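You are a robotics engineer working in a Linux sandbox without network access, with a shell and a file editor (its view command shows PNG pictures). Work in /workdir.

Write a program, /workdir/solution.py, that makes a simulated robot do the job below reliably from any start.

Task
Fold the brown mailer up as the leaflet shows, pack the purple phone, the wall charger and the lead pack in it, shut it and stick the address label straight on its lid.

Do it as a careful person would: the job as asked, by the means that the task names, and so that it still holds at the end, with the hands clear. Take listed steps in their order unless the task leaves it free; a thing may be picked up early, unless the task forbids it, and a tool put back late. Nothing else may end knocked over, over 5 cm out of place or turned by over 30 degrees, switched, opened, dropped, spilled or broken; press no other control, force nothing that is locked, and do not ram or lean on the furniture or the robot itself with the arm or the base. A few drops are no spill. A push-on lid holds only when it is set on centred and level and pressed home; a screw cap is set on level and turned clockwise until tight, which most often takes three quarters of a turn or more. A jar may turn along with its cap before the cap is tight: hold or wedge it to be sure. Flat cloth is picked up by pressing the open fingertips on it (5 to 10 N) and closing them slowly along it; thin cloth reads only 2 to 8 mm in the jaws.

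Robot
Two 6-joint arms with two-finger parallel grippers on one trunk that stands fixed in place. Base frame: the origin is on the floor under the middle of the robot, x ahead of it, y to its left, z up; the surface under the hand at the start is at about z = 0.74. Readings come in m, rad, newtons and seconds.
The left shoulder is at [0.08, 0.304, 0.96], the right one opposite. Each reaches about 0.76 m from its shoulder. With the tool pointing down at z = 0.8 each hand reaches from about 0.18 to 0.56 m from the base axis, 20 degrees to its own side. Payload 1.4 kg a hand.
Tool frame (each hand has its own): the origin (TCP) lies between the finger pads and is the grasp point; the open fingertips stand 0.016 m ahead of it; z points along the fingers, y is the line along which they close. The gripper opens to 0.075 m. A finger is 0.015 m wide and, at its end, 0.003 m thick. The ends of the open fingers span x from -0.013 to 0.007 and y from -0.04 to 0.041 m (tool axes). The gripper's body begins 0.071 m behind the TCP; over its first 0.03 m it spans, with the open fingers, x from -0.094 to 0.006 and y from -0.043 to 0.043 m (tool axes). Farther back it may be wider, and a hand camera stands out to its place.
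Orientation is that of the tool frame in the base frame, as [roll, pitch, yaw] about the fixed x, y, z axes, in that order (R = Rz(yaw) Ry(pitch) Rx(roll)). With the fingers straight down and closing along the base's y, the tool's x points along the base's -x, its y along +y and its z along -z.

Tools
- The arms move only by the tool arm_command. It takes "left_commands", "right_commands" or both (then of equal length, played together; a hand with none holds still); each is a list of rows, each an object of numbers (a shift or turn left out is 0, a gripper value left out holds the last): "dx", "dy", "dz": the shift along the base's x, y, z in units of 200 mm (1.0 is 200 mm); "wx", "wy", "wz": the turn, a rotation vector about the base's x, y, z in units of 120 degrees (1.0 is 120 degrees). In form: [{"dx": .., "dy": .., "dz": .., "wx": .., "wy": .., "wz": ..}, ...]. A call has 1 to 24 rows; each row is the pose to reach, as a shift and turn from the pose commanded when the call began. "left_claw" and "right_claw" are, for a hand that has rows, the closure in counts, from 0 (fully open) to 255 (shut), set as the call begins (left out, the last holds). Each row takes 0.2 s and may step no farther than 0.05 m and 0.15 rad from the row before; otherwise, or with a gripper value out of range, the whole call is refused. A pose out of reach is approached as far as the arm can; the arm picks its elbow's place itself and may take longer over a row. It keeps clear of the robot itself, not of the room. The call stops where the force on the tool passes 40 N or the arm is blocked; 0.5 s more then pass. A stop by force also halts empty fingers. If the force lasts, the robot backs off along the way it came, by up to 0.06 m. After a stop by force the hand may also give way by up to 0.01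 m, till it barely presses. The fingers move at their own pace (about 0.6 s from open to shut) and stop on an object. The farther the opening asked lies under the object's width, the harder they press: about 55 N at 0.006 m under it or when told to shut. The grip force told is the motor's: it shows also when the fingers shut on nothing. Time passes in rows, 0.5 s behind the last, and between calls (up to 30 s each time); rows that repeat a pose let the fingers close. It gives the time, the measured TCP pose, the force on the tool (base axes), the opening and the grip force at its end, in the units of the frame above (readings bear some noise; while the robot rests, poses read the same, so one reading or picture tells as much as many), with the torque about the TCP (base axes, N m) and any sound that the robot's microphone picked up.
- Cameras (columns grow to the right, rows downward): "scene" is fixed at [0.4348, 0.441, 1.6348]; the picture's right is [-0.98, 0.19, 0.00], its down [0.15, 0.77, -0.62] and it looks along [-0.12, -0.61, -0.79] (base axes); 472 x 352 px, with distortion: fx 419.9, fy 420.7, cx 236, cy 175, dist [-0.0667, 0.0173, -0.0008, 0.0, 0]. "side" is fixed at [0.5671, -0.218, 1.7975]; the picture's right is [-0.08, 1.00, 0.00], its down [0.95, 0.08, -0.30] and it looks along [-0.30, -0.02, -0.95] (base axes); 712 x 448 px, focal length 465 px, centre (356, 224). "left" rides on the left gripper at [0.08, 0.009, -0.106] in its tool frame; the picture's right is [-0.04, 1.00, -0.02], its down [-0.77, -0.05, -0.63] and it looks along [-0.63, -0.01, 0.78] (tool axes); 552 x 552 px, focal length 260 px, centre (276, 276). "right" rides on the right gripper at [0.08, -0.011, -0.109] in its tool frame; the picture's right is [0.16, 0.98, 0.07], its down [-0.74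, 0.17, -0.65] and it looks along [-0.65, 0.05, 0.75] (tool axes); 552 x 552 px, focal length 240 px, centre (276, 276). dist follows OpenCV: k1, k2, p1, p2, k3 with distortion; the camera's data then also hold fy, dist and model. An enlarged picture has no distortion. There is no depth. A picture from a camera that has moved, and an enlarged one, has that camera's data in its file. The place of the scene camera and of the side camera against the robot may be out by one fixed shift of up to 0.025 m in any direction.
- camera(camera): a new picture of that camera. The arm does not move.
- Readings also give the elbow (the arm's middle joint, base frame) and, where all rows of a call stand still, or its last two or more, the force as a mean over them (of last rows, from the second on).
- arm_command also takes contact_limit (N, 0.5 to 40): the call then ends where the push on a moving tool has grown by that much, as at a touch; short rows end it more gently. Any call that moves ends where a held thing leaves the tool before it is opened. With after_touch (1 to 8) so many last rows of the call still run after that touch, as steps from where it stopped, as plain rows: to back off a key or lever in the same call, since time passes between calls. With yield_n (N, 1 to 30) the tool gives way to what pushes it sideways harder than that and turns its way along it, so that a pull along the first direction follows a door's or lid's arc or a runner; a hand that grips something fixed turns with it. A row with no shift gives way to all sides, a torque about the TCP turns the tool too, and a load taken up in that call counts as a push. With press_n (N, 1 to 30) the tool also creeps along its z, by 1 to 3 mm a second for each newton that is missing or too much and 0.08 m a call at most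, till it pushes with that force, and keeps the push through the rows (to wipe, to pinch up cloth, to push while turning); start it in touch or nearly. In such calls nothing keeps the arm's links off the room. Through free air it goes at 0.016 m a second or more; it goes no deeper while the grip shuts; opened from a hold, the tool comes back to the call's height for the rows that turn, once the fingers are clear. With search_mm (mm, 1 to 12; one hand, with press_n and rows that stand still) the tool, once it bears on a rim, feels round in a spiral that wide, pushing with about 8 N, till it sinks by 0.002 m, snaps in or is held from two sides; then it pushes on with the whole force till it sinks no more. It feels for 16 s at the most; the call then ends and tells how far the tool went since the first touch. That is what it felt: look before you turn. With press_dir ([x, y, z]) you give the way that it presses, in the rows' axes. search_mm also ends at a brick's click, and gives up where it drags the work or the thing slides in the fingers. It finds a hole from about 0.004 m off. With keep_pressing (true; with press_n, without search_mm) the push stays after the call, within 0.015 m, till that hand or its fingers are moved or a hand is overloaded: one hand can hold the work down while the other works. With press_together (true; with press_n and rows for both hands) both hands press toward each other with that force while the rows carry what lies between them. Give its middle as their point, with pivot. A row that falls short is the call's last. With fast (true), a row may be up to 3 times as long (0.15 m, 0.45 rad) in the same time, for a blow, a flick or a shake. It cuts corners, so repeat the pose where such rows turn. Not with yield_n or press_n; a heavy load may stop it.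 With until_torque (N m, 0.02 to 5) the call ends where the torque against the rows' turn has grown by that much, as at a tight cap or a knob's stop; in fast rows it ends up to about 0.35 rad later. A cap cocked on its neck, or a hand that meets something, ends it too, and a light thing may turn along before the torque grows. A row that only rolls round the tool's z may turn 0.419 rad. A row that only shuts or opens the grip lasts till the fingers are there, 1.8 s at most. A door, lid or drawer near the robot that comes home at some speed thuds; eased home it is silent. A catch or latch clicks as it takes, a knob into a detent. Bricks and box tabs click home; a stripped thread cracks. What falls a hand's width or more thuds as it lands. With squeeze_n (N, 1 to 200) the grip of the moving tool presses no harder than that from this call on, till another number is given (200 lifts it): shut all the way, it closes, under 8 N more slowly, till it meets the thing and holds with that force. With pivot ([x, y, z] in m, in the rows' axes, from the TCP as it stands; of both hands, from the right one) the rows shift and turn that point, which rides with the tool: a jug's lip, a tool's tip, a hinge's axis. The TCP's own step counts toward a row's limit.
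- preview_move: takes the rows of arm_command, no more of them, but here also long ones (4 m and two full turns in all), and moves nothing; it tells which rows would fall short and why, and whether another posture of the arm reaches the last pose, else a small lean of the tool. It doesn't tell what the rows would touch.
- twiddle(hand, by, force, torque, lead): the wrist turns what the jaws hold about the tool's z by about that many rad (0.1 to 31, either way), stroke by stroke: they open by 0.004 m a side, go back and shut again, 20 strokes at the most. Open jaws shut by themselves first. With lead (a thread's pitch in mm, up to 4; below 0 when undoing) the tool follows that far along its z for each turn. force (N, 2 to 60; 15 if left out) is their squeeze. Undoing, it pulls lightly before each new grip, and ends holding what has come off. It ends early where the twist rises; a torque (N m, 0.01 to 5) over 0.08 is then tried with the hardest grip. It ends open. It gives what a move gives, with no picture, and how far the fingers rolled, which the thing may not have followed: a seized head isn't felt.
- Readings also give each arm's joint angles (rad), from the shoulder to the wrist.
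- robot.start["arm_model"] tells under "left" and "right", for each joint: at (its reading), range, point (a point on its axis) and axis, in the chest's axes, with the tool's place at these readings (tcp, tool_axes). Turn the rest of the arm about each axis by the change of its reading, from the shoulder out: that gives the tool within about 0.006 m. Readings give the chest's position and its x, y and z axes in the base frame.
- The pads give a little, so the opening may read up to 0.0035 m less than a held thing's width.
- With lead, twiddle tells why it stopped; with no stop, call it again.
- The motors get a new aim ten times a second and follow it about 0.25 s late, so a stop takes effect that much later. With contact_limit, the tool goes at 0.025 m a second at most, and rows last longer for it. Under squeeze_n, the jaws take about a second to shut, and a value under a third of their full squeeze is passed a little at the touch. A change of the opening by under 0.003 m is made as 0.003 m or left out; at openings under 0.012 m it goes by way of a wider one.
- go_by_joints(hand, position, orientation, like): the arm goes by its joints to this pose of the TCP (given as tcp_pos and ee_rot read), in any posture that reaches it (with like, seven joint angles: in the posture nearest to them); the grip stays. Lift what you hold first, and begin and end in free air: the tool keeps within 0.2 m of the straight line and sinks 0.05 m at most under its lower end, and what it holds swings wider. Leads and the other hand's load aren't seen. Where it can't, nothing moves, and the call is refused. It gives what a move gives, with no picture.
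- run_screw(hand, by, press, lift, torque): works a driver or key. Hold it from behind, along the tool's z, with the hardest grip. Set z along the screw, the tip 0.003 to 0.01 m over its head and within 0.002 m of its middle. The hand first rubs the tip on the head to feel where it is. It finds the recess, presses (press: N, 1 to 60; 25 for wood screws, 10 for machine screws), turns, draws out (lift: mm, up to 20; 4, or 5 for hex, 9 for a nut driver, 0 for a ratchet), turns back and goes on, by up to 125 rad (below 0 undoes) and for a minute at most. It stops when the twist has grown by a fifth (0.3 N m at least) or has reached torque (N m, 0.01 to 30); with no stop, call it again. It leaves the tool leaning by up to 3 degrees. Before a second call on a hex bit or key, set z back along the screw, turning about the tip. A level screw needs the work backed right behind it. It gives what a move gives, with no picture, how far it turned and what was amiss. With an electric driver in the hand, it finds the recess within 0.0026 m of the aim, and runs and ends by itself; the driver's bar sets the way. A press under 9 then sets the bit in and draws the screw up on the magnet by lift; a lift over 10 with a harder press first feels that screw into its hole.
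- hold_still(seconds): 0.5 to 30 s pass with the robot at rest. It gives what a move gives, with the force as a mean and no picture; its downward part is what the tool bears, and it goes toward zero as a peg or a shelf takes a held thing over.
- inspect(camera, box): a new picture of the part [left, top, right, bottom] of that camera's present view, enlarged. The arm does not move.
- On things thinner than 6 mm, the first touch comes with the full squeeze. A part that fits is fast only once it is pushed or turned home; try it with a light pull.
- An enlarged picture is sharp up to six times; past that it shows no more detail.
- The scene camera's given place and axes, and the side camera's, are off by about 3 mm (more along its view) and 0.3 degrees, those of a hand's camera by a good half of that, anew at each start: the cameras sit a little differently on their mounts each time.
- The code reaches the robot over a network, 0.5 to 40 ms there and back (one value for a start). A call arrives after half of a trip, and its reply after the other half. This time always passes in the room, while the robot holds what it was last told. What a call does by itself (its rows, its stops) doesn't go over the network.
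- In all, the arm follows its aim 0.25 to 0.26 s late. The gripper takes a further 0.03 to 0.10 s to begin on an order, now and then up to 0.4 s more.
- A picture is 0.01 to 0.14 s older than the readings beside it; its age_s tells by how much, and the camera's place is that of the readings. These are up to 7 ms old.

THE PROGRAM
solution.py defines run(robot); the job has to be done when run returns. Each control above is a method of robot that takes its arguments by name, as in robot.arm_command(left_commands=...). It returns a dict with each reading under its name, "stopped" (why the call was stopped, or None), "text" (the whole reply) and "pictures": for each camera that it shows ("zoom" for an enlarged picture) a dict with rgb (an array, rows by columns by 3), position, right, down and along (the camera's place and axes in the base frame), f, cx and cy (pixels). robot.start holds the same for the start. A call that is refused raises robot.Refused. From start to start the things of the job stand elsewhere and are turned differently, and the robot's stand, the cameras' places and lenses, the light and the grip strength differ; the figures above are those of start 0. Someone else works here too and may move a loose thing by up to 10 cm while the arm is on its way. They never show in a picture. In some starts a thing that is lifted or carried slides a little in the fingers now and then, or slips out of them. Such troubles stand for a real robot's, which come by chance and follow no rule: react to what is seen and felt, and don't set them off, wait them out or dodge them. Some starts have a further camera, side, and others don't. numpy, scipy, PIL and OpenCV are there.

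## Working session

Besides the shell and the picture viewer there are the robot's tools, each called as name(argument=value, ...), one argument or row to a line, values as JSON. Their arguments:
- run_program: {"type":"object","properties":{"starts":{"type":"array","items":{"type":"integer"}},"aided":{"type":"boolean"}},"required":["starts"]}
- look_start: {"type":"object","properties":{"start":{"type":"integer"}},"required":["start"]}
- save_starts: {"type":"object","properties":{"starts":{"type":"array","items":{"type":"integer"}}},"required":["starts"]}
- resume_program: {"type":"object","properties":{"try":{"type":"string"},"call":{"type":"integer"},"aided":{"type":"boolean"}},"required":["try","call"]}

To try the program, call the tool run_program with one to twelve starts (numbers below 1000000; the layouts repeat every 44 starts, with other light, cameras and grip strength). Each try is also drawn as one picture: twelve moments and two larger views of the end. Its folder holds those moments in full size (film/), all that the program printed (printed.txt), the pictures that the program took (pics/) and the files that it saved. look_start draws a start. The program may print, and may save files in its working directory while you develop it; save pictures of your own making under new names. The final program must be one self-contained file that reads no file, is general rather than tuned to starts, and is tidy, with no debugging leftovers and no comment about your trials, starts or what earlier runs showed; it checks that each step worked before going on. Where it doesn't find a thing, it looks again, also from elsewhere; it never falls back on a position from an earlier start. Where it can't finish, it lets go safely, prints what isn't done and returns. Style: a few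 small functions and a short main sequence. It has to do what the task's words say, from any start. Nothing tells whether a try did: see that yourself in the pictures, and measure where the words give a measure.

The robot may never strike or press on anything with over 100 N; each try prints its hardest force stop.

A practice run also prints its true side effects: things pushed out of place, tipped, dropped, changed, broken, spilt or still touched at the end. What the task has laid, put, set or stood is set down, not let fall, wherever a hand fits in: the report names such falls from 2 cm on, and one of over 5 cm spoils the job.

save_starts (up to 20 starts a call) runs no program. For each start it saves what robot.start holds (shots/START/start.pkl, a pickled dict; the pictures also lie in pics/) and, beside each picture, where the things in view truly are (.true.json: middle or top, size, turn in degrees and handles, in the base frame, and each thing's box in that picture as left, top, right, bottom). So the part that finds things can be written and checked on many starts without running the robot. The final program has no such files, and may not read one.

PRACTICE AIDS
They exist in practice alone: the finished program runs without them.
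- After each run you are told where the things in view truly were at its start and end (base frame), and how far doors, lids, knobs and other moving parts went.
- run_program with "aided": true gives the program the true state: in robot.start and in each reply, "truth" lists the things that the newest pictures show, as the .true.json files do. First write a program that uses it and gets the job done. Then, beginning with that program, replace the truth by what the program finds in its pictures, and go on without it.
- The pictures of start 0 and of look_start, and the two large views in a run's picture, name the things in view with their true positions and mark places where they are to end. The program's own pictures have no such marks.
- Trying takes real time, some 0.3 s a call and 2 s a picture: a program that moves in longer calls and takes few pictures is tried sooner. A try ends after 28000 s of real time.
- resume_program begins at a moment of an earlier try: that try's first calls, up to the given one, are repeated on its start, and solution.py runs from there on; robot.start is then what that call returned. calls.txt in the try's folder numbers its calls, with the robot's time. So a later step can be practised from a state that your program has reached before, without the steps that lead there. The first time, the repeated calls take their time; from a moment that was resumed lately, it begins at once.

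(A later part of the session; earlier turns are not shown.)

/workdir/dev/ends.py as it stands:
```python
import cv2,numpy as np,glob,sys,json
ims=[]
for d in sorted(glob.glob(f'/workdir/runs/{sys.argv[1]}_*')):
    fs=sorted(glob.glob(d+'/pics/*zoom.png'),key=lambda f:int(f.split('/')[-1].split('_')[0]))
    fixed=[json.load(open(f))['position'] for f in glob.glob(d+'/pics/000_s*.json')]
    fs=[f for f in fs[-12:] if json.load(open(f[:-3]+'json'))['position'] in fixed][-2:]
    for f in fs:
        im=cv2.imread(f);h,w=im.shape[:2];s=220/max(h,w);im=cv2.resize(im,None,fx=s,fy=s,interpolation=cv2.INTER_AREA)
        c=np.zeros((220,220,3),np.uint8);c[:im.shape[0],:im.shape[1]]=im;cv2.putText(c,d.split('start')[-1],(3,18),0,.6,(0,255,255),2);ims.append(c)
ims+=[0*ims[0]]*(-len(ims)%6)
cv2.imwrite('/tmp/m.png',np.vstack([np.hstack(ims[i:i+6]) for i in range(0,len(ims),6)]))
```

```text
truly, parts that move: brown mailer right front ear turns from 90 (shut) to 0 (open) degrees: -0 at the start, -13.2 to 153.1 on the way, 89.5 at the end; brown mailer front wall turns from 90 (shut) to 0 (open) degrees: 0 at the start, 0 to 147.3 on the way, 89.2 at the end; brown mailer right outer wall turns from 90 (shut) to 0 (open) degrees: -0 at the start, -0.1 to 90.4 on the way, 89.6 at the end; brown mailer right wall top turns from 90 (shut) to 0 (open) degrees: 0 at the start, -0.1 to 103.9 on the way, 87.6 at the end; brown mailer right inner wall turns from 90 (shut) to 0 (open) degrees: 0 at the start, 0 to 102 on the way, 92.4 at the end; brown mailer left front ear turns from 90 (shut) to 0 (open) degrees: -0 at the start, -13.2 to 151 on the way, 89.5 at the end; brown mailer right back ear turns from 90 (shut) to 0 (open) degrees: 0 at the start, -5.3 to 154 on the way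, 89.5 at the end; brown mailer back wall turns from 90 (shut) to 0 (open) degrees: -0 at the start, -1.1 to 148 on the way, 91.1 at the end
Trouble: the mailer was lost from sight
Done.

start 756: the program ran to its end; ended at 1102 s after 724 calls; force stops 0; side effects: none; picture: runs/138_start756/film.png
truly, at the start (base frame, m): brown mailer middle [0.348, 0.012, 0.734], turned -94.0 degrees; purple phone middle [0.371, 0.291, 0.74], turned -109.0 degrees; brown mailer inside top [0.352, 0.012, 0.735], turned -94.0 degrees; wall charger middle [0.516, 0.341, 0.741], turned 119.0 degrees; lead pack middle [0.557, 0.213, 0.741], turned -151.0 degrees; address label middle [0.443, -0.209, 0.808], turned -110.0 degrees; brown mailer right front ear middle [0.255, -0.095, 0.734], turned to -0.0 degrees (shut 90.0, open 0.0); brown mailer front wall middle [0.262, 0.018, 0.734], turned to 0.0 degrees (shut 90.0, open 0.0); brown mailer right outer wall middle [0.34, -0.11, 0.734], turned to -0.0 degrees (shut 90.0, open 0.0); brown mailer right wall top middle [0.338, -0.143, 0.734], turned to 0.0 degrees (shut 90.0, open 0.0); brown mailer right inner wall middle [0.335, -0.176, 0.734], turned to 0.0 degrees (shut 90.0, open 0.0); brown mailer right back ear middle [0.426, -0.107, 0.734], turned to 0.0 degrees (shut 90.0, open 0.0); brown mailer back wall middle [0.435, 0.006, 0.734], turned to -0.0 degrees (shut 90.0, open 0.0); brown mailer left front ear middle [0.271, 0.131, 0.734], turned to -0.0 degrees (shut 90.0, open 0.0); brown mailer left outer wall middle [0.357, 0.134, 0.734], turned to -0.0 degrees (shut 90.0, open 0.0); brown mailer left wall top middle [0.359, 0.167, 0.734], turned to 0.0 degrees (shut 90.0, open 0.0)
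truly, at the end (base frame, m): brown mailer middle [0.39, 0.041, 0.734], turned -90.0 degrees; purple phone middle [0.381, 0.046, 0.742], turned 177.0 degrees; brown mailer inside top [0.394, 0.041, 0.735], turned -90.0 degrees; wall charger middle [0.382, 0.054, 0.758], turned 88.0 degrees; lead pack middle [0.384, 0.043, 0.774], turned -93.0 degrees; address label middle [0.39, 0.012, 0.795], turned -89.0 degrees; blue lead middle [0.321, -0.464, 0.735]; blue phone plug middle [0.43, -0.442, 0.737], turned -93.0 degrees; blue usb plug middle [0.427, -0.498, 0.737], turned -93.0 degrees; black lead middle [0.313, -0.578, 0.735]; black banana plug middle [0.426, -0.556, 0.738], turned -93.0 degrees; label feeder middle [0.481, -0.223, 0.77], turned -110.0 degrees; brown mailer left wall top middle [0.389, 0.13, 0.796], turned to 87.1 degrees (shut 90.0, open 0.0); black banana plug middle [0.423, -0.612, 0.738], turned -93.0 degrees; brown mailer left front ear middle [0.358, 0.13, 0.763], turned to 89.5 degrees (shut 90.0, open 0.0); brown mailer left outer wall middle [0.389, 0.132, 0.765], turned to 89.6 degrees (shut 90.0, open 0.0)
truly, parts that move: brown mailer right front ear turns from 90 (shut) to 0 (open) degrees: -0 at the start, -15.5 to 153.9 on the way, 89.5 at the end; brown mailer front wall turns from 90 (shut) to 0 (open) degrees: 0 at the start, 0 to 148.4 on the way, 89.3 at the end; brown mailer right outer wall turns from 90 (shut) to 0 (open) degrees: -0 at the start, -0 to 90.4 on the way, 89.6 at the end; brown mailer right wall top turns from 90 (shut) to 0 (open) degrees: 0 at the start, 0 to 103.8 on the way, 87 at the end; brown mailer right inner wall turns from 90 (shut) to 0 (open) degrees: 0 at the start, -0.1 to 94.3 on the way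, 92.5 at the end; brown mailer right back ear turns from 90 (shut) to 0 (open) degrees: 0 at the start, -5.2 to 149.9 on the way, 89.5 at the end; brown mailer back wall turns from 90 (shut) to 0 (open) degrees: -0 at the start, -1.4 to 147.9 on the way, 91.1 at the end; brown mailer left front ear turns from 90 (shut) to 0 (open) degrees: -0 at the start, -15.5 to 150 on the way, 89.5 at the end
Done.

start 757: the program ran to its end; ended at 1143 s after 778 calls; force stops 0; side effects: none; picture: runs/138_start757/film.png
truly, at the start (base frame, m): brown mailer middle [0.357, 0.018, 0.741], turned -107.0 degrees; purple phone middle [0.411, 0.258, 0.749], turned -94.0 degrees; brown mailer inside top [0.361, 0.017, 0.742], turned -107.0 degrees; wall charger middle [0.671, 0.123, 0.748], turned 64.0 degrees; lead pack middle [0.581, 0.159, 0.748], turned -170.0 degrees; address label middle [0.462, -0.362, 0.816], turned -66.0 degrees; brown mailer right wall top middle [0.311, -0.13, 0.741], turned to -0.0 degrees (shut 90.0, open 0.0); brown mailer right inner wall middle [0.301, -0.161, 0.741], turned to -0.0 degrees (shut 90.0, open 0.0); brown mailer right outer wall middle [0.321, -0.098, 0.741], turned to -0.0 degrees (shut 90.0, open 0.0); brown mailer right front ear middle [0.242, -0.064, 0.741], turned to -0.0 degrees (shut 90.0, open 0.0); brown mailer right back ear middle [0.405, -0.115, 0.741], turned to -0.0 degrees (shut 90.0, open 0.0); brown mailer left front ear middle [0.309, 0.152, 0.741], turned to -0.0 degrees (shut 90.0, open 0.0); brown mailer front wall middle [0.274, 0.044, 0.741], turned to 0.0 degrees (shut 90.0, open 0.0); brown mailer back wall middle [0.44, -0.007, 0.741], turned to -0.0 degrees (shut 90.0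, open 0.0); brown mailer right lid wing middle [0.492, -0.134, 0.741], turned to 0.0 degrees (shut 90.0, open 0.0); brown mailer left outer wall middle [0.393, 0.135, 0.741], turned to -0.0 degrees (shut 90.0, open 0.0)
truly, at the end (base frame, m): brown mailer middle [0.392, 0.003, 0.741], turned -90.0 degrees; purple phone middle [0.38, -0.001, 0.75], turned 2.0 degrees; brown mailer inside top [0.396, 0.003, 0.742], turned -90.0 degrees; wall charger middle [0.381, 0.011, 0.765], turned 91.0 degrees; lead pack middle [0.383, 0.003, 0.781], turned 92.0 degrees; address label middle [0.391, -0.027, 0.803], turned -88.0 degrees; blue phone plug middle [0.34, -0.524, 0.745], turned -104.0 degrees; blue lead middle [0.229, -0.525, 0.743]; label feeder middle [0.499, -0.346, 0.778], turned -66.0 degrees; blue usb plug middle [0.327, -0.578, 0.745], turned -104.0 degrees; black banana plug middle [0.315, -0.635, 0.746], turned -104.0 degrees; black lead middle [0.2, -0.635, 0.743]; brown mailer right wall top middle [0.392, -0.086, 0.804], turned to 89.3 degrees (shut 90.0, open 0.0); brown mailer left wall top middle [0.392, 0.091, 0.804], turned to 87.3 degrees (shut 90.0, open 0.0); black banana plug middle [0.302, -0.689, 0.746], turned -104.0 degrees; brown mailer right front ear middle [0.36, -0.086, 0.771], turned to 89.5 degrees (shut 90.0, open 0.0)
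truly, parts that move: brown mailer right wall top turns from 90 (shut) to 0 (open) degrees: -0 at the start, -0 to 104 on the way, 89.3 at the end; brown mailer right inner wall turns from 90 (shut) to 0 (open) degrees: -0 at the start, -0.1 to 106.9 on the way, 90 at the end; brown mailer right outer wall turns from 90 (shut) to 0 (open) degrees: -0 at the start, -0 to 90.4 on the way, 89.6 at the end; brown mailer right front ear turns from 90 (shut) to 0 (open) degrees: -0 at the start, -16.7 to 150.2 on the way, 89.5 at the end; brown mailer right back ear turns from 90 (shut) to 0 (open) degrees: -0 at the start, -6.1 to 151.7 on the way, 89.5 at the end; brown mailer left front ear turns from 90 (shut) to 0 (open) degrees: -0 at the start, -16.7 to 152.9 on the way, 89.5 at the end; brown mailer front wall turns from 90 (shut) to 0 (open) degrees: 0 at the start, 0 to 148.5 on the way, 89.3 at the end; brown mailer back wall turns from 90 (shut) to 0 (open) degrees: -0 at the start, -1.4 to 148.4 on the way, 91.1 at the end
Done.

start 758: the program ran to its end; ended at 1108 s after 735 calls; force stops 1, the hardest at 40 N; side effects: none; picture: runs/138_start758/film.png
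truly, at the start (base frame, m): brown mailer middle [0.32, 0.075, 0.736], turned -48.0 degrees; purple phone middle [0.35, 0.418, 0.742], turned 109.0 degrees; brown mailer inside top [0.323, 0.078, 0.737], turned -48.0 degrees; wall charger middle [0.212, 0.356, 0.743], turned -58.0 degrees; lead pack middle [0.545, 0.36, 0.743], turned -84.0 degrees; address label middle [0.38, -0.252, 0.81], turned -74.0 degrees; brown mailer front wall middle [0.256, 0.016, 0.736], turned to 0.0 degrees (shut 90.0, open 0.0); brown mailer right front ear middle [0.334, -0.066, 0.736], turned to -0.0 degrees (shut 90.0, open 0.0); brown mailer left front ear middle [0.181, 0.101, 0.736], turned to -0.0 degrees (shut 90.0, open 0.0); brown mailer right outer wall middle [0.403, -0.015, 0.736], turned to -0.0 degrees (shut 90.0, open 0.0); brown mailer left outer wall middle [0.238, 0.165, 0.736], turned to -0.0 degrees (shut 90.0, open 0.0); brown mailer back wall middle [0.385, 0.134, 0.736], turned to -0.0 degrees (shut 90.0, open 0.0); brown mailer right wall top middle [0.425, -0.04, 0.736], turned to 0.0 degrees (shut 90.0, open 0.0); brown mailer left wall top middle [0.216, 0.19, 0.736], turned to 0.0 degrees (shut 90.0, open 0.0); brown mailer right back ear middle [0.46, 0.049, 0.736], turned to 0.0 degrees (shut 90.0, open 0.0); brown mailer right inner wall middle [0.447, -0.064, 0.736], turned to 0.0 degrees (shut 90.0, open 0.0)
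truly, at the end (base frame, m): brown mailer middle [0.402, 0.056, 0.736], turned -90.0 degrees; purple phone middle [0.393, 0.053, 0.744], turned 0.0 degrees; brown mailer inside top [0.406, 0.056, 0.737], turned -90.0 degrees; wall charger middle [0.394, 0.048, 0.76], turned -89.0 degrees; lead pack middle [0.395, 0.054, 0.776], turned -88.0 degrees; address label middle [0.403, 0.027, 0.797], turned -89.0 degrees; blue lead middle [0.368, -0.421, 0.737]; black lead middle [0.383, -0.534, 0.737]; label feeder middle [0.418, -0.241, 0.772], turned -74.0 degrees; blue phone plug middle [0.471, -0.378, 0.739], turned -82.0 degrees; blue usb plug middle [0.479, -0.433, 0.739], turned -82.0 degrees; brown mailer left wall top middle [0.402, 0.145, 0.798], turned to 87.0 degrees (shut 90.0, open 0.0); black banana plug middle [0.489, -0.49, 0.74], turned -82.0 degrees; brown mailer left front ear middle [0.371, 0.145, 0.766], turned to 89.5 degrees (shut 90.0, open 0.0); brown mailer left outer wall middle [0.402, 0.147, 0.767], turned to 89.6 degrees (shut 90.0, open 0.0); brown mailer left inner wall middle [0.402, 0.142, 0.768], turned to 92.4 degrees (shut 90.0, open 0.0)
truly, parts that move: brown mailer front wall turns from 90 (shut) to 0 (open) degrees: 0 at the start, 0 to 148.1 on the way, 89.2 at the end; brown mailer right front ear turns from 90 (shut) to 0 (open) degrees: -0 at the start, -15 to 153.1 on the way, 89.5 at the end; brown mailer left front ear turns from 90 (shut) to 0 (open) degrees: -0 at the start, -15 to 151.5 on the way, 89.5 at the end; brown mailer right outer wall turns from 90 (shut) to 0 (open) degrees: -0 at the start, -0 to 90.4 on the way, 89.6 at the end; brown mailer left outer wall turns from 90 (shut) to 0 (open) degrees: -0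 at the start, -0.2 to 90.4 on the way, 89.6 at the end; brown mailer back wall turns from 90 (shut) to 0 (open) degrees: -0 at the start, -1.9 to 147.5 on the way, 91.2 at the end; brown mailer right wall top turns from 90 (shut) to 0 (open) degrees: 0 at the start, 0 to 103.7 on the way, 89.1 at the end; brown mailer left wall top turns from 90 (shut) to 0 (open) degrees: 0 at the start, -0.1 to 103.4 on the way, 87 at the end
Done.
```

```bash
cd /workdir; cmp solution.py dev/sol.py && cmp solution.py runs/138_start758/solution.py && echo same; ./py dev/ends.py 138; for s in 750 755 758; do echo == $s; grep -v "s arm_command$\|s inspect$" runs/138_start$s/calls.txt | head; done; grep -n "open(\|import \|pickle" solution.py
```

```text
same
== 750
156 276.6 s go_by_joints
161 284.4 s go_by_joints
347 595.2 s go_by_joints
350 599.3 s go_by_joints
520 831.6 s go_by_joints
541 856.8 s go_by_joints
598 949.8 s go_by_joints
607 959.2 s go_by_joints
== 755
269 453.3 s go_by_joints
272 457.6 s go_by_joints
458 709.0 s go_by_joints
472 723.9 s go_by_joints
527 814.9 s go_by_joints
536 824.2 s go_by_joints
== 758
149 281.2 s go_by_joints
152 285.5 s go_by_joints
335 536.2 s go_by_joints
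349 551.8 s go_by_joints
412 656.2 s go_by_joints
432 685.2 s go_by_joints
5:import re
6:from contextlib import suppress
7:from itertools import product
9:import cv2
10:import numpy as np
11:from scipy.optimize import least_squares
12:from scipy.spatial import cKDTree
13:from scipy.spatial.transform import Rotation
```

View /tmp/m.png

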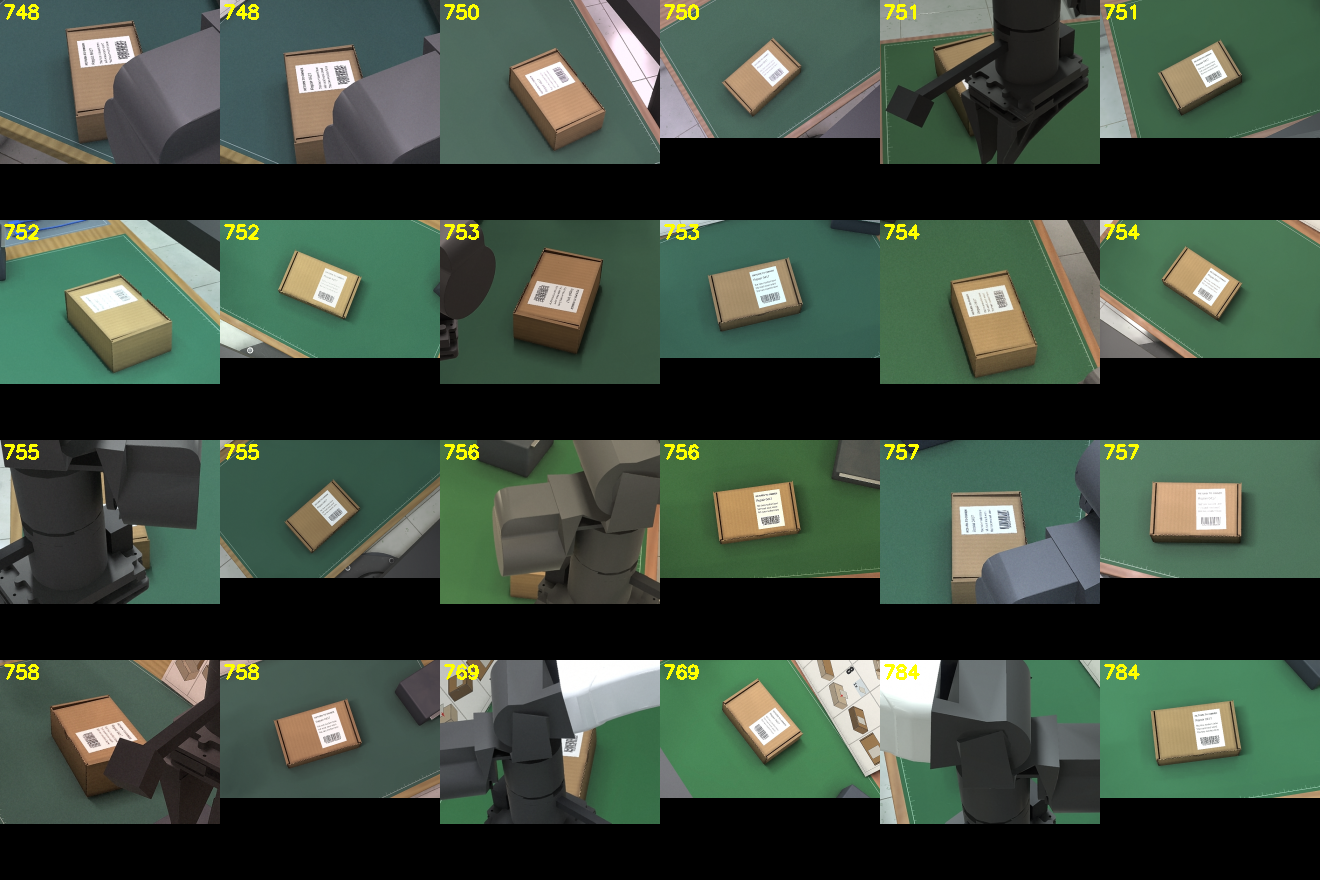

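```bash
cd /workdir && cp solution.py old/solution_138.py && ./do JOBS && cat sum last
```

```text
#!/bin/bash
/workdir/last | sed -E 's/(raise_fron|raise_back|fold_left_|fold_right|place_for_|fold_wings|fold_tuck|shut_lid|stick_labe)#/\1~/g; s/raise_fron~/F/g; s/raise_back~/B/g; s/fold_left_~/L/g; s/fold_right~/R/g; s/place_for_~/p/g; s/fold_wings~/W/g; s/fold_tuck~/T/g; s/shut_lid~/S/g; s/stick_labe~/lab/g' | awk '{k=$0; gsub(/[0-9]+/,"",k); if(/^##/)delete c; if(c[k]++<2 || /^##|^END/)print}' | cut -c1-200
#!/bin/bash
# usage: ./last            summary of the newest run(s);  ./last START FROM TO [runno]  all lines of calls FROM..TO
n=$(ls -d /workdir/runs/* | tail -1 | sed 's/_start.*//'); [ -n "$4" ] && n=/workdir/runs/$4
if [ -z "$1" ]; then for d in ${n}_*; do echo "## ${d##*/}: $(grep '^==' $d/log.txt | awk '{printf "%s%s ",substr($3,1,10),$2}' | sed 's/calibrate_.*plan_spots/prep/')"; grep -vE '^(#|==|cal|resumed)|left the tool|stops so far|heard: click|^MOVED' $d/log.txt | sed -E "s, \(the readings are.*,,; s,out of reach. approached as far as the arm can: row [0-9]+ ,,; s,TROUBLE in,T,; s,Trouble: ,," | grep -vE "^  . (reach|stopped)" | cut -c1-150; grep CHEAT $d/log.txt|cut -c1-150; done
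else awk -v a=$2 -v b=$3 '/^#/{c=substr($1,2)+0} c>=a&&c<=b' ${n}_start$1*/log.txt | grep -v ' moved [pwl]' | sed -E 's,^(#[0-9]+) [a-z_]*/,\1 ,; s/ +/ /g; s/; the commanded pose.*//' | cut -c1-170; fi
```

run_program(
  starts=[750,755],
  aided=true,
)

```text
start 750: the program ran to its end; ended at 1254 s after 877 calls; force stops 1, the hardest at 41 N; side effects: none; picture: runs/139_start750/film.png
truly, at the start (base frame, m): brown mailer middle [0.379, -0.238, 0.737], turned 95.0 degrees; purple phone middle [0.589, -0.012, 0.743], turned -70.0 degrees; brown mailer inside top [0.375, -0.238, 0.738], turned 95.0 degrees; wall charger middle [0.444, 0.086, 0.744], turned -133.0 degrees; lead pack middle [0.618, 0.102, 0.744], turned 90.0 degrees; address label middle [0.372, -0.549, 0.811], turned -76.0 degrees; brown mailer back wall middle [0.292, -0.245, 0.737], turned to -0.0 degrees (shut 90.0, open 0.0); brown mailer left back ear middle [0.303, -0.358, 0.737], turned to 0.0 degrees (shut 90.0, open 0.0); brown mailer left outer wall middle [0.389, -0.36, 0.737], turned to -0.0 degrees (shut 90.0, open 0.0); brown mailer left wall top middle [0.391, -0.393, 0.737], turned to 0.0 degrees (shut 90.0, open 0.0); brown mailer lid middle [0.207, -0.252, 0.737], turned to -0.0 degrees (shut 90.0, open 0.0); brown mailer left lid wing middle [0.214, -0.357, 0.737], turned to 0.0 degrees (shut 90.0, open 0.0); brown mailer left inner wall middle [0.394, -0.426, 0.737], turned to 0.0 degrees (shut 90.0, open 0.0); brown mailer front wall middle [0.465, -0.231, 0.737], turned to 0.0 degrees (shut 90.0, open 0.0); brown mailer left front ear middle [0.473, -0.344, 0.737], turned to -0.0 degrees (shut 90.0, open 0.0); brown mailer right back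 ear middle [0.285, -0.132, 0.737], turned to 0.0 degrees (shut 90.0, open 0.0)
truly, at the end (base frame, m): brown mailer middle [0.39, -0.003, 0.737], turned -86.0 degrees; purple phone middle [0.372, -0.007, 0.745], turned 3.0 degrees; brown mailer inside top [0.394, -0.002, 0.738], turned -86.0 degrees; wall charger middle [0.375, 0.005, 0.761], turned 92.0 degrees; lead pack middle [0.373, -0.003, 0.777], turned -88.0 degrees; address label middle [0.391, -0.03, 0.798], turned -88.0 degrees; label feeder middle [0.411, -0.539, 0.773], turned -76.0 degrees; blue phone plug middle [0.379, -0.654, 0.74], turned -96.0 degrees; brown mailer left wall top middle [0.384, 0.086, 0.799], turned to 88.4 degrees (shut 90.0, open 0.0); blue lead middle [0.269, -0.671, 0.738]; brown mailer right wall top middle [0.396, -0.091, 0.799], turned to 89.3 degrees (shut 90.0, open 0.0); brown mailer left front ear middle [0.352, 0.084, 0.767], turned to 89.5 degrees (shut 90.0, open 0.0); brown mailer left outer wall middle [0.384, 0.088, 0.768], turned to 89.6 degrees (shut 90.0, open 0.0); brown mailer right front ear middle [0.364, -0.093, 0.767], turned to 89.5 degrees (shut 90.0, open 0.0); brown mailer left inner wall middle [0.384, 0.083, 0.769], turned to 91.0 degrees (shut 90.0, open 0.0); brown mailer left lid wing middle [0.384, 0.079, 0.774], turned to 92.5 degrees (shut 90.0, open 0.0)
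truly, parts that move: brown mailer back wall turns from 90 (shut) to 0 (open) degrees: -0 at the start, -0.5 to 147.9 on the way, 91.2 at the end; brown mailer left back ear turns from 90 (shut) to 0 (open) degrees: 0 at the start, -26.6 to 144.5 on the way, 89.5 at the end; brown mailer left outer wall turns from 90 (shut) to 0 (open) degrees: -0 at the start, -1.1 to 90.5 on the way, 89.6 at the end; brown mailer left wall top turns from 90 (shut) to 0 (open) degrees: 0 at the start, -0.1 to 103 on the way, 88.4 at the end; brown mailer lid turns from 90 (shut) to 0 (open) degrees: -0 at the start, -29.8 to 91.1 on the way, 90.9 at the end; brown mailer left lid wing turns from 90 (shut) to 0 (open) degrees: 0 at the start, -13.4 to 165.5 on the way, 92.5 at the end; brown mailer left inner wall turns from 90 (shut) to 0 (open) degrees: 0 at the start, 0 to 108.4 on the way, 91 at the end; brown mailer front wall turns from 90 (shut) to 0 (open) degrees: 0 at the start, 0 to 146.7 on the way, 89.2 at the end

start 755: the program ran to its end; ended at 1158 s after 812 calls; force stops 2, the hardest at 40 N; side effects: none; picture: runs/139_start755/film.png
truly, at the start (base frame, m): brown mailer middle [0.385, -0.092, 0.74], turned -91.0 degrees; purple phone middle [0.362, 0.224, 0.747], turned 97.0 degrees; brown mailer inside top [0.389, -0.092, 0.741], turned -91.0 degrees; wall charger middle [0.707, 0.032, 0.747], turned -99.0 degrees; lead pack middle [0.519, 0.148, 0.747], turned 118.0 degrees; address label middle [0.582, -0.344, 0.814], turned -99.0 degrees; brown mailer right front ear middle [0.298, -0.203, 0.74], turned to -0.0 degrees (shut 90.0, open 0.0); brown mailer front wall middle [0.298, -0.09, 0.74], turned to 0.0 degrees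 (shut 90.0, open 0.0); brown mailer right outer wall middle [0.383, -0.213, 0.74], turned to -0.0 degrees (shut 90.0, open 0.0); brown mailer right wall top middle [0.383, -0.247, 0.74], turned to 0.0 degrees (shut 90.0, open 0.0); brown mailer right inner wall middle [0.382, -0.28, 0.74], turned to 0.0 degrees (shut 90.0, open 0.0); brown mailer left front ear middle [0.301, 0.023, 0.74], turned to -0.0 degrees (shut 90.0, open 0.0); brown mailer right back ear middle [0.469, -0.206, 0.74], turned to 0.0 degrees (shut 90.0, open 0.0); brown mailer back wall middle [0.472, -0.093, 0.74], turned to -0.0 degrees (shut 90.0, open 0.0); brown mailer left outer wall middle [0.387, 0.03, 0.74], turned to -0.0 degrees (shut 90.0, open 0.0); brown mailer left wall top middle [0.387, 0.064, 0.74], turned to 0.0 degrees (shut 90.0, open 0.0)
truly, at the end (base frame, m): brown mailer middle [0.4, -0.003, 0.74], turned -91.0 degrees; purple phone middle [0.385, 0.0, 0.749], turned 0.0 degrees; brown mailer inside top [0.404, -0.003, 0.741], turned -91.0 degrees; wall charger middle [0.387, -0.014, 0.764], turned -89.0 degrees; lead pack middle [0.387, -0.003, 0.78], turned 92.0 degrees; address label middle [0.4, -0.029, 0.802], turned -91.0 degrees; blue lead middle [0.35, -0.61, 0.742]; blue phone plug middle [0.458, -0.586, 0.744], turned -92.0 degrees; brown mailer right wall top middle [0.399, -0.091, 0.803], turned to 87.1 degrees (shut 90.0, open 0.0); brown mailer left wall top middle [0.401, 0.086, 0.803], turned to 87.2 degrees (shut 90.0, open 0.0); blue usb plug middle [0.457, -0.642, 0.744], turned -92.0 degrees; brown mailer right front ear middle [0.368, -0.091, 0.77], turned to 89.5 degrees (shut 90.0, open 0.0); brown mailer right outer wall middle [0.399, -0.094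, 0.772], turned to 89.6 degrees (shut 90.0, open 0.0); brown mailer left front ear middle [0.369, 0.086, 0.77], turned to 89.5 degrees (shut 90.0, open 0.0); brown mailer right inner wall middle [0.4, -0.089, 0.772], turned to 92.8 degrees (shut 90.0, open 0.0); brown mailer right lid wing middle [0.399, -0.084, 0.777], turned to 93.7 degrees (shut 90.0, open 0.0)
truly, parts that move: brown mailer right front ear turns from 90 (shut) to 0 (open) degrees: -0 at the start, -14.6 to 153.3 on the way, 89.5 at the end; brown mailer front wall turns from 90 (shut) to 0 (open) degrees: 0 at the start, 0 to 147.9 on the way, 89.3 at the end; brown mailer right outer wall turns from 90 (shut) to 0 (open) degrees: -0 at the start, -0 to 90.4 on the way, 89.6 at the end; brown mailer right wall top turns from 90 (shut) to 0 (open) degrees: 0 at the start, -0.1 to 103.8 on the way, 87.1 at the end; brown mailer right inner wall turns from 90 (shut) to 0 (open) degrees: 0 at the start, 0 to 105.5 on the way, 92.8 at the end; brown mailer left front ear turns from 90 (shut) to 0 (open) degrees: -0 at the start, -14.6 to 153.4 on the way, 89.5 at the end; brown mailer right back ear turns from 90 (shut) to 0 (open) degrees: 0 at the start, -5 to 153.6 on the way, 89.5 at the end; brown mailer back wall turns from 90 (shut) to 0 (open) degrees: -0 at the start, -1.1 to 147.8 on the way, 91.1 at the end
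```

```bash
cd /workdir && cp old/solution_138.py solution.py; for s in 750 755; do echo "## $s"; grep -n "TROUBLE\|  !\|^==\|NEAR\|END" runs/139_start$s/log.txt | cut -c1-170 | grep -v "click\|reach:" ; done
```

```text
## 750
4:== #48 calibrate_on_blank t82 [376 -234 95] 
9:== #70 map_room t123 [376 -234 95] 
13:== #76 find_items t133 [376 -234 95] 
14:== #76 plan_spots t133 [376 -234 95] 
50:  ! stopped in row 18 (right hand): the force on the tool passed its limit at 41 N (the readings are from after the stop); the command
52:TROUBLE in raise_front_wall 152 Trouble: stopped in row 18 (right hand): the force on the tool passed its limit at 41 N (the readings are from after the stop); the com
71:TROUBLE in raise_front_wall 186 Trouble: the mailer was lost from sight
130:  ! stopped in row 4 (right hand): the held thing left the tool; the commanded pose is now the measured one
141:  ! stopped in row 6 (right hand): the held thing left the tool; the commanded pose is now the measured one
170:== #369 raise_front_wall t571 [374 6 -96] 
199:== #424 raise_back_wall t630 [377 2 -89] 
236:  ! stopped in row 3 (left hand): the held thing left the tool; the commanded pose is now the measured one
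238:  ! stopped in row 3 (left hand): the held thing left the tool; the commanded pose is now the measured one
256:== #519 fold_left_side t758 [384 -6 -91] 
285:  ! stopped in row 4 (right hand): the held thing left the tool; the commanded pose is now the measured one
287:  ! stopped in row 4 (right hand): the held thing left the tool; the commanded pose is now the measured one
289:  ! stopped in row 4 (right hand): the held thing left the tool; the commanded pose is now the measured one
303:== #597 fold_right_side t878 [383 3 -85] 
335:== #672 pack t983 [380 1 -86] 
336:== #672 reopen_lid t983 [380 1 -86] 
388:== #758 fold_wings t1090 [379 1 -86] 
406:== #784 fold_tuck t1125 [387 0 -86] 
418:== #807 tuck_in t1161 [387 1 -86] 
423:== #818 press_lid t1173 [387 1 -86] 
451:== #869 stick_label t1253 [387 1 -86] 
452:END t1253 phone 3 -18 8 89 | pack -1 -17 40 -2 | charg -9 -14 24 178 | label 27 -1 61 -2 | 89 91 91 89 90 90 90 90 93 92 90 90 89 88 90 91
453:== #869 JOBS t1253 [387 1 -86] 
## 755
4:== #48 calibrate_on_blank t86 [389 -92 -91] 
7:== #58 map_room t108 [389 -92 -91] 
11:== #58 find_items t108 [389 -92 -91] 
12:== #58 plan_spots t108 [389 -92 -91] 
50:TROUBLE in raise_front_wall 152 Trouble: the mailer was lost from sight
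102:  ! stopped in row 1 (right hand): the held thing left the tool; the commanded pose is now the measured one
131:== #301 raise_front_wall t480 [365 7 -94] 
160:== #356 raise_back_wall t540 [380 2 -86] 
199:  ! stopped in row 4 (left hand): the held thing left the tool; the commanded pose is now the measured one
202:  ! stopped in row 4 (left hand): the held thing left the tool; the commanded pose is now the measured one
216:== #452 fold_left_side t664 [355 -7 -87] 
245:  ! stopped in row 2 (left hand): the force on the tool passed its limit at 40 N (the readings are from after the stop); the commanded
247:  ! stopped in row 3 (left hand): the force on the tool passed its limit at 40 N (the readings are from after the stop); the commanded
260:== #524 fold_right_side t771 [381 6 -88] 
299:== #611 pack t896 [381 6 -88] 
300:== #611 reopen_lid t896 [381 6 -88] 
354:== #695 fold_wings t1003 [389 -0 -90] 
374:== #721 fold_tuck t1038 [400 -4 -91] 
387:== #744 tuck_in t1074 [404 -3 -90] 
392:== #755 press_lid t1085 [404 -3 -90] 
421:== #804 stick_label t1157 [404 -3 -91] 
422:END t1157 phone -3 -15 9 91 | pack 0 -13 40 -177 | charg 11 -13 24 2 | label 26 0 62 -0 | 89 91 91 89 90 90 90 90 94 93 90 90 87 87 93 92
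423:== #804 JOBS t1157 [404 -3 -91] 
```

```bash
cd /workdir && ./last 750 135 200 139; echo; ./last 755 120 165 139; echo; ./last 755 492 510 139; ./show fingertip slide_route slide_along bring_blank
```

```text
#136 slide_alon23 [405 -130 136] |l g0/40 f2 2 -6 p155 -4 -1|r g0/38 f2 -4 -10 p-162 -8 -3
#137 slide_alon25 [405 -129 136] |l g0/40 f1 1 -5 p154 -4 -0|r g0/38 f2 -4 -10 p-163 -8 -4
#138 slide_alon26 |l g0/40 f0 1 1 p152 -7 35|r g0/38 f1 1 1 p-164 -7 31
#142 slide_alon28 LOOK18 [405 -129 136] : e-2 1 1 q0.85 ~
#149 slide_alon20 LOOK19 [405 -129 136] : e-2 0 1 q0.88 ~
#150 slide_alon22 |l g0/40 f-4 -1 -9 p-50 -86 -2|r g0/40 f-1 0 -6 p-61 248 -2
 ! stopped in row 18 (right hand): the force on the tool passed its limit at 41 N (the readings are from after the stop); the command
#152 slide_alon23 [308 10 163] |l g0/40 f0 0 0 p-38 -93 0|r g0/0 f0 0 0 p-214 251 -3
TROUBLE in raise_front_wall 152 Trouble: stopped in row 18 (right hand): the force on the tool passed its limit at 41 N (the readings are from after the stop)
#153 let_go5 |l g0/40 f0 -1 -2 p-40 -91 1
#154 let_go5 |l g30/0 f0 0 -1 p-38 -91 1
#155 let_go5 |l g30/0 f0 0 0 p-43 -90 49
#158 let_go5 |r g0/0 f0 0 0 p-213 254 -2
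#159 let_go5 |r g30/0 f-1 -1 -1 p-205 259 -1
#160 let_go5 |r g30/0 f1 0 4 p-211 236 40
#170 take_stock6 LOOK21 [308 10 163] : e-3 -1 1 q0.86 ~
#174 ITEM23 phone 0.53 e-3 4 3
#174 ITEM24 lead 0.51 e-2 -2 0
#174 ITEM25 charg 0.79 e3 2 0
#181 slide_alon20 LOOK26 [308 10 163] : e-4 -1 1 q0.87 ~
#182 slide_alon22 |l g0/40 f-1 0 -7 p-115 -31 -2|r g0/40 f-1 1 -6 p-56 250 -1
#184 slide_alon23 [369 92 -157] |l g0/40 f1 -1 -9 p-102 -50 -1|r g0/40 f-14 -11 -19 p-146 242 -6
#185 slide_alon25 [368 92 -157] |l g0/40 f0 -1 -6 p-105 -50 0|r g0/40 f-12 -8 -17 p-174 222 -6
#186 slide_alon26 |l g0/40 f1 0 0 p-105 -49 33|r g0/40 f-1 0 -1 p-172 221 28
#190 slide_alon28 LOOK27 [368 92 -157] : e18 -28 27 q0.00 ~
TROUBLE in raise_front_wall 186 Trouble: the mailer was lost from sight
#191 let_go5 |l g0/40 f0 0 0 p-105 -50 33
#192 let_go5 |l g30/0 f0 0 0 p-105 -49 33
#193 let_go5 |l g30/0 f0 0 1 p-105 -51 83
#195 let_go5 |r g0/39 f0 0 0 p-168 222 24
#196 let_go5 |r g30/0 f0 0 0 p-169 222 23
#197 let_go5 |r g30/0 f0 1 -1 p-141 216 66

#122 ITEM14 charg 0.71 e-8 1 -3
#124 rake26 |l g0/44 f0 0 0 p-287 33 282
#129 ITEM15 charg 0.81 e-6 -0 -3
#131 rake30 [255 -75 -63] |l g0/45 f0 2 -2 p-37 328 43
#135 ITEM16 charg 0.82 e-7 1 -3
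#141 ITEM17 charg 0.71 e-9 -1 -3
#142 carry8 |r g75/0 f1 -1 2 p-61 311 3
#143 carry11 |r g45/0 f0 0 0 p-61 312 3
#144 carry11 [254 -75 -62] |r g34/16 f1 0 1 p-55 315 4
#145 carry13 [252 -76 -62] |r g34/15 f0 0 -1 p-54 320 38
#147 carry18 |r g34/15 f1 1 -3 p257 21 5
#148 carry20 |r g48/0 f0 1 -3 p257 21 4
#149 carry21 |r g48/0 f0 0 0 p258 26 38
#156 lift_front4 LOOK18 [252 -76 -62] : e154 69 -29 q0.00 ~
TROUBLE in raise_front_wall 152 Trouble: the mailer was lost from sight
#157 let_go5 |l g20/0 f0 0 0 p-270 186 282
#158 let_go5 |l g34/0 f0 0 0 p-270 185 281
#159 let_go5 |l g34/0 f0 0 0 p-270 186 281
#160 let_go5 |r g75/0 f1 0 2 p11 67 41
#161 let_go5 |r g75/0 f-1 0 -2 p14 68 42
#162 let_go5 |r g75/0 f0 -1 -1 p40 59 83

#492 lift_side_5 [381 6 -89 t7] |l g1/58 f2 0 -1 p-58 -58 38
#493 lift_side_6 |r g0/44 f-1 1 -1 p202 -8 -5
#494 lift_side_7 [379 7 -89 t5] ro=10 rt=6 ri=6 |l g1/58 f4 1 -16 p-55 -62 38
#495 lift_side_8 [379 7 -89 t6] ro=48 |r g0/44 f-1 1 -1 p160 -3 80
#496 lift_side_9 ro=90 |r g66/0 f0 0 0 p118 -4 87
#497 lift_side_10 [379 7 -89] F=91 rt=62 ri=14 |l g1/58 f3 0 -15 p-54 -54 45|r g66/0 f0 0 -3 p83 -5 73
#498 lift_side_13 [379 6 -89] rt=67 |l g1/58 f2 1 -9 p-55 -56 45
#502 lift_side_14 LOOK61 [379 6 -89] : e1 -0 0 rbe-8 rt-8 ri+10 q0.78 ~
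#503 roll_in4 rt=100 ri=19 |r g50/0 f1 1 -2 p69 -3 41
#504 roll_in4 ri=37 |r g50/0 f0 -1 1 p75 0 25
#505 roll_in4 [379 5 -89] rt=104 ri=43 |r g35/0 f0 2 -3 p74 0 24
#506 roll_in4 ri=56 |r g25/1 f0 2 -4 p81 1 24
 ! stopped in row 2 (left hand): the force on the tool passed its limit at 40 N (the readings are from after the stop); the commanded
#508 roll_in4 [380 7 -88] rt=73 ri=106 |r g17/1 f0 1 -1 p87 0 24
 ! stopped in row 3 (left hand): the force on the tool passed its limit at 40 N (the readings are from after the stop); the commanded
#510 roll_in4 rt=82 ri=97 |r g11/0 f-1 1 -2 p91 2 25
def fingertip(arm, point):
    """Shut fingers on a point, leaning toward the shoulder as far as the reach needs."""
    way = arm.points[0] - point
    lean = np.interp(norm(way[:2]), (380, 630, 690, 740), (0, 50, 50, 60))
    return hand(point, azimuth(way) + 90 * arm.side, lean, azimuth(way))

def slide_route(bench, goal):
    """Poses of the blank on its way to a goal; it is turned where there is room for that."""
    def through(*stops):
        return [between(a, b, t) @ inv(BLANK_MIDDLE) for a, b in zip(stops, stops[1:])
                for t in np.linspace(0, 1, int(apart(a, b) / 35) + 2)[1:]]

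    def merit(route):
        points = np.vstack([apply(pose, BLANK[::6]) for pose in route])
        off_stand = norm(points[:, :2], axis=1).min() - 110
        return min(bench.fixtures.query(points, distance_upper_bound=20)[0].min(), off_stand, 20) - len(route) / 2

    start, end = bench.box.pose @ BLANK_MIDDLE, goal @ BLANK_MIDDLE
    places = grid(range(290, 460, 30), range(-180, 181, 40), [bench.table]).reshape(-1, 3)
    detours = [through(start, frame(start[:3, :3], place), frame(end[:3, :3], place), end)
               for place in places[bench.inside_mat(places) > 110]]
    return [bench.box.pose] + max([through(start, end)] + detours, key=merit)

def slide_along(bench, route):
    """Presses both hands on the blank and takes it as far along a route as they can."""
    def count(arm, track):
        fine = (bench.inside_mat(point) > 10 and bench.ease(arm, fingertip(arm, point), 0, 7, things) > 5
                for point in track)
        return next((i for i, good in enumerate(fine) if not good), len(track))

    things = cKDTree(np.vstack([bench.fixtures.data, *bench.item_points()]))
    riders = {name: inv(route[0]) @ pose for name, pose in bench.items.items() if rides(bench, name)}
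    tracks = np.stack([apply(pose, HANDLES) for pose in route], 1)
    gaps = tracks[:, None, :, 1] - tracks[:, :, 1]
    counts = np.minimum.outer(*([count(arm, track) for track in tracks] for arm in bench.arms))
    counts = np.minimum(counts, np.cumprod(gaps > 200, 2).sum(2))
    balance = norm((HANDLES[:, None] + HANDLES) / 2 - (0, 50, 0), axis=2) + np.abs(gaps[..., 0] - 270)
    pair = np.unravel_index((counts - balance / 1000).argmax(), counts.shape)
    require(counts[pair] > 1, "the hands cannot slide the blank")
    poses = {arm: [fingertip(arm, point) for point in tracks[i, :counts[pair]]] for arm, i in zip(bench.arms, pair)}
    bench.stand_by(bench.right, **ASIDE)
    for arm in bench.arms:
        bench.go(arm, HOVER @ poses[arm][0], 1)
    bench.measure()
    if apart(bench.box.pose, route[0]) < 15:
        bench.move({arm: [shift(z=6) @ poses[arm][0], (poses[arm][0], down(7))] for arm in poses}, 50)
        bench.move({arm: [(b, down(7) + 2 * unit(offset(a, b)[:3])) for a, b in zip(stops, stops[1:])]
                    for arm, stops in poses.items()}, 50)
        bench.move({arm: [(shift(*offset(arm.pose, arm.goal)[:2]) @ arm.goal, down(7))] for arm in poses}, 40)
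        bench.move({arm: [arm.pose, HOVER @ arm.pose] for arm in poses})
        bench.box.pose = route[counts[pair] - 1]
        bench.measure()
        bench.items.update({name: bench.box.pose @ pose for name, pose in riders.items()})

def bring_blank(bench):
    """Slides the blank to where its front wall is lifted, and clears the room that the folding needs."""
    goal, later = bench.spots["front lift"], work_area(bench)
    for attempt in range(10):
        here, there = (min(margins(bench, pose, *stages()["front lift"], [])) for pose in (bench.box.pose, goal))
        if apart(bench.box.pose, goal) < 45 and here > min(there - 2, 8) - 2 * attempt:
            bench.spots["front lift"] = bench.box.pose
            for name in nearest_first(bench):
                park(bench, name, np.vstack([later, bench.box.points()]))
            return
        route = slide_route(bench, goal)
        clear_route(bench, route, later)
        slide_along(bench, route)
    raise Trouble("the blank could not be brought in front of the arms")
```

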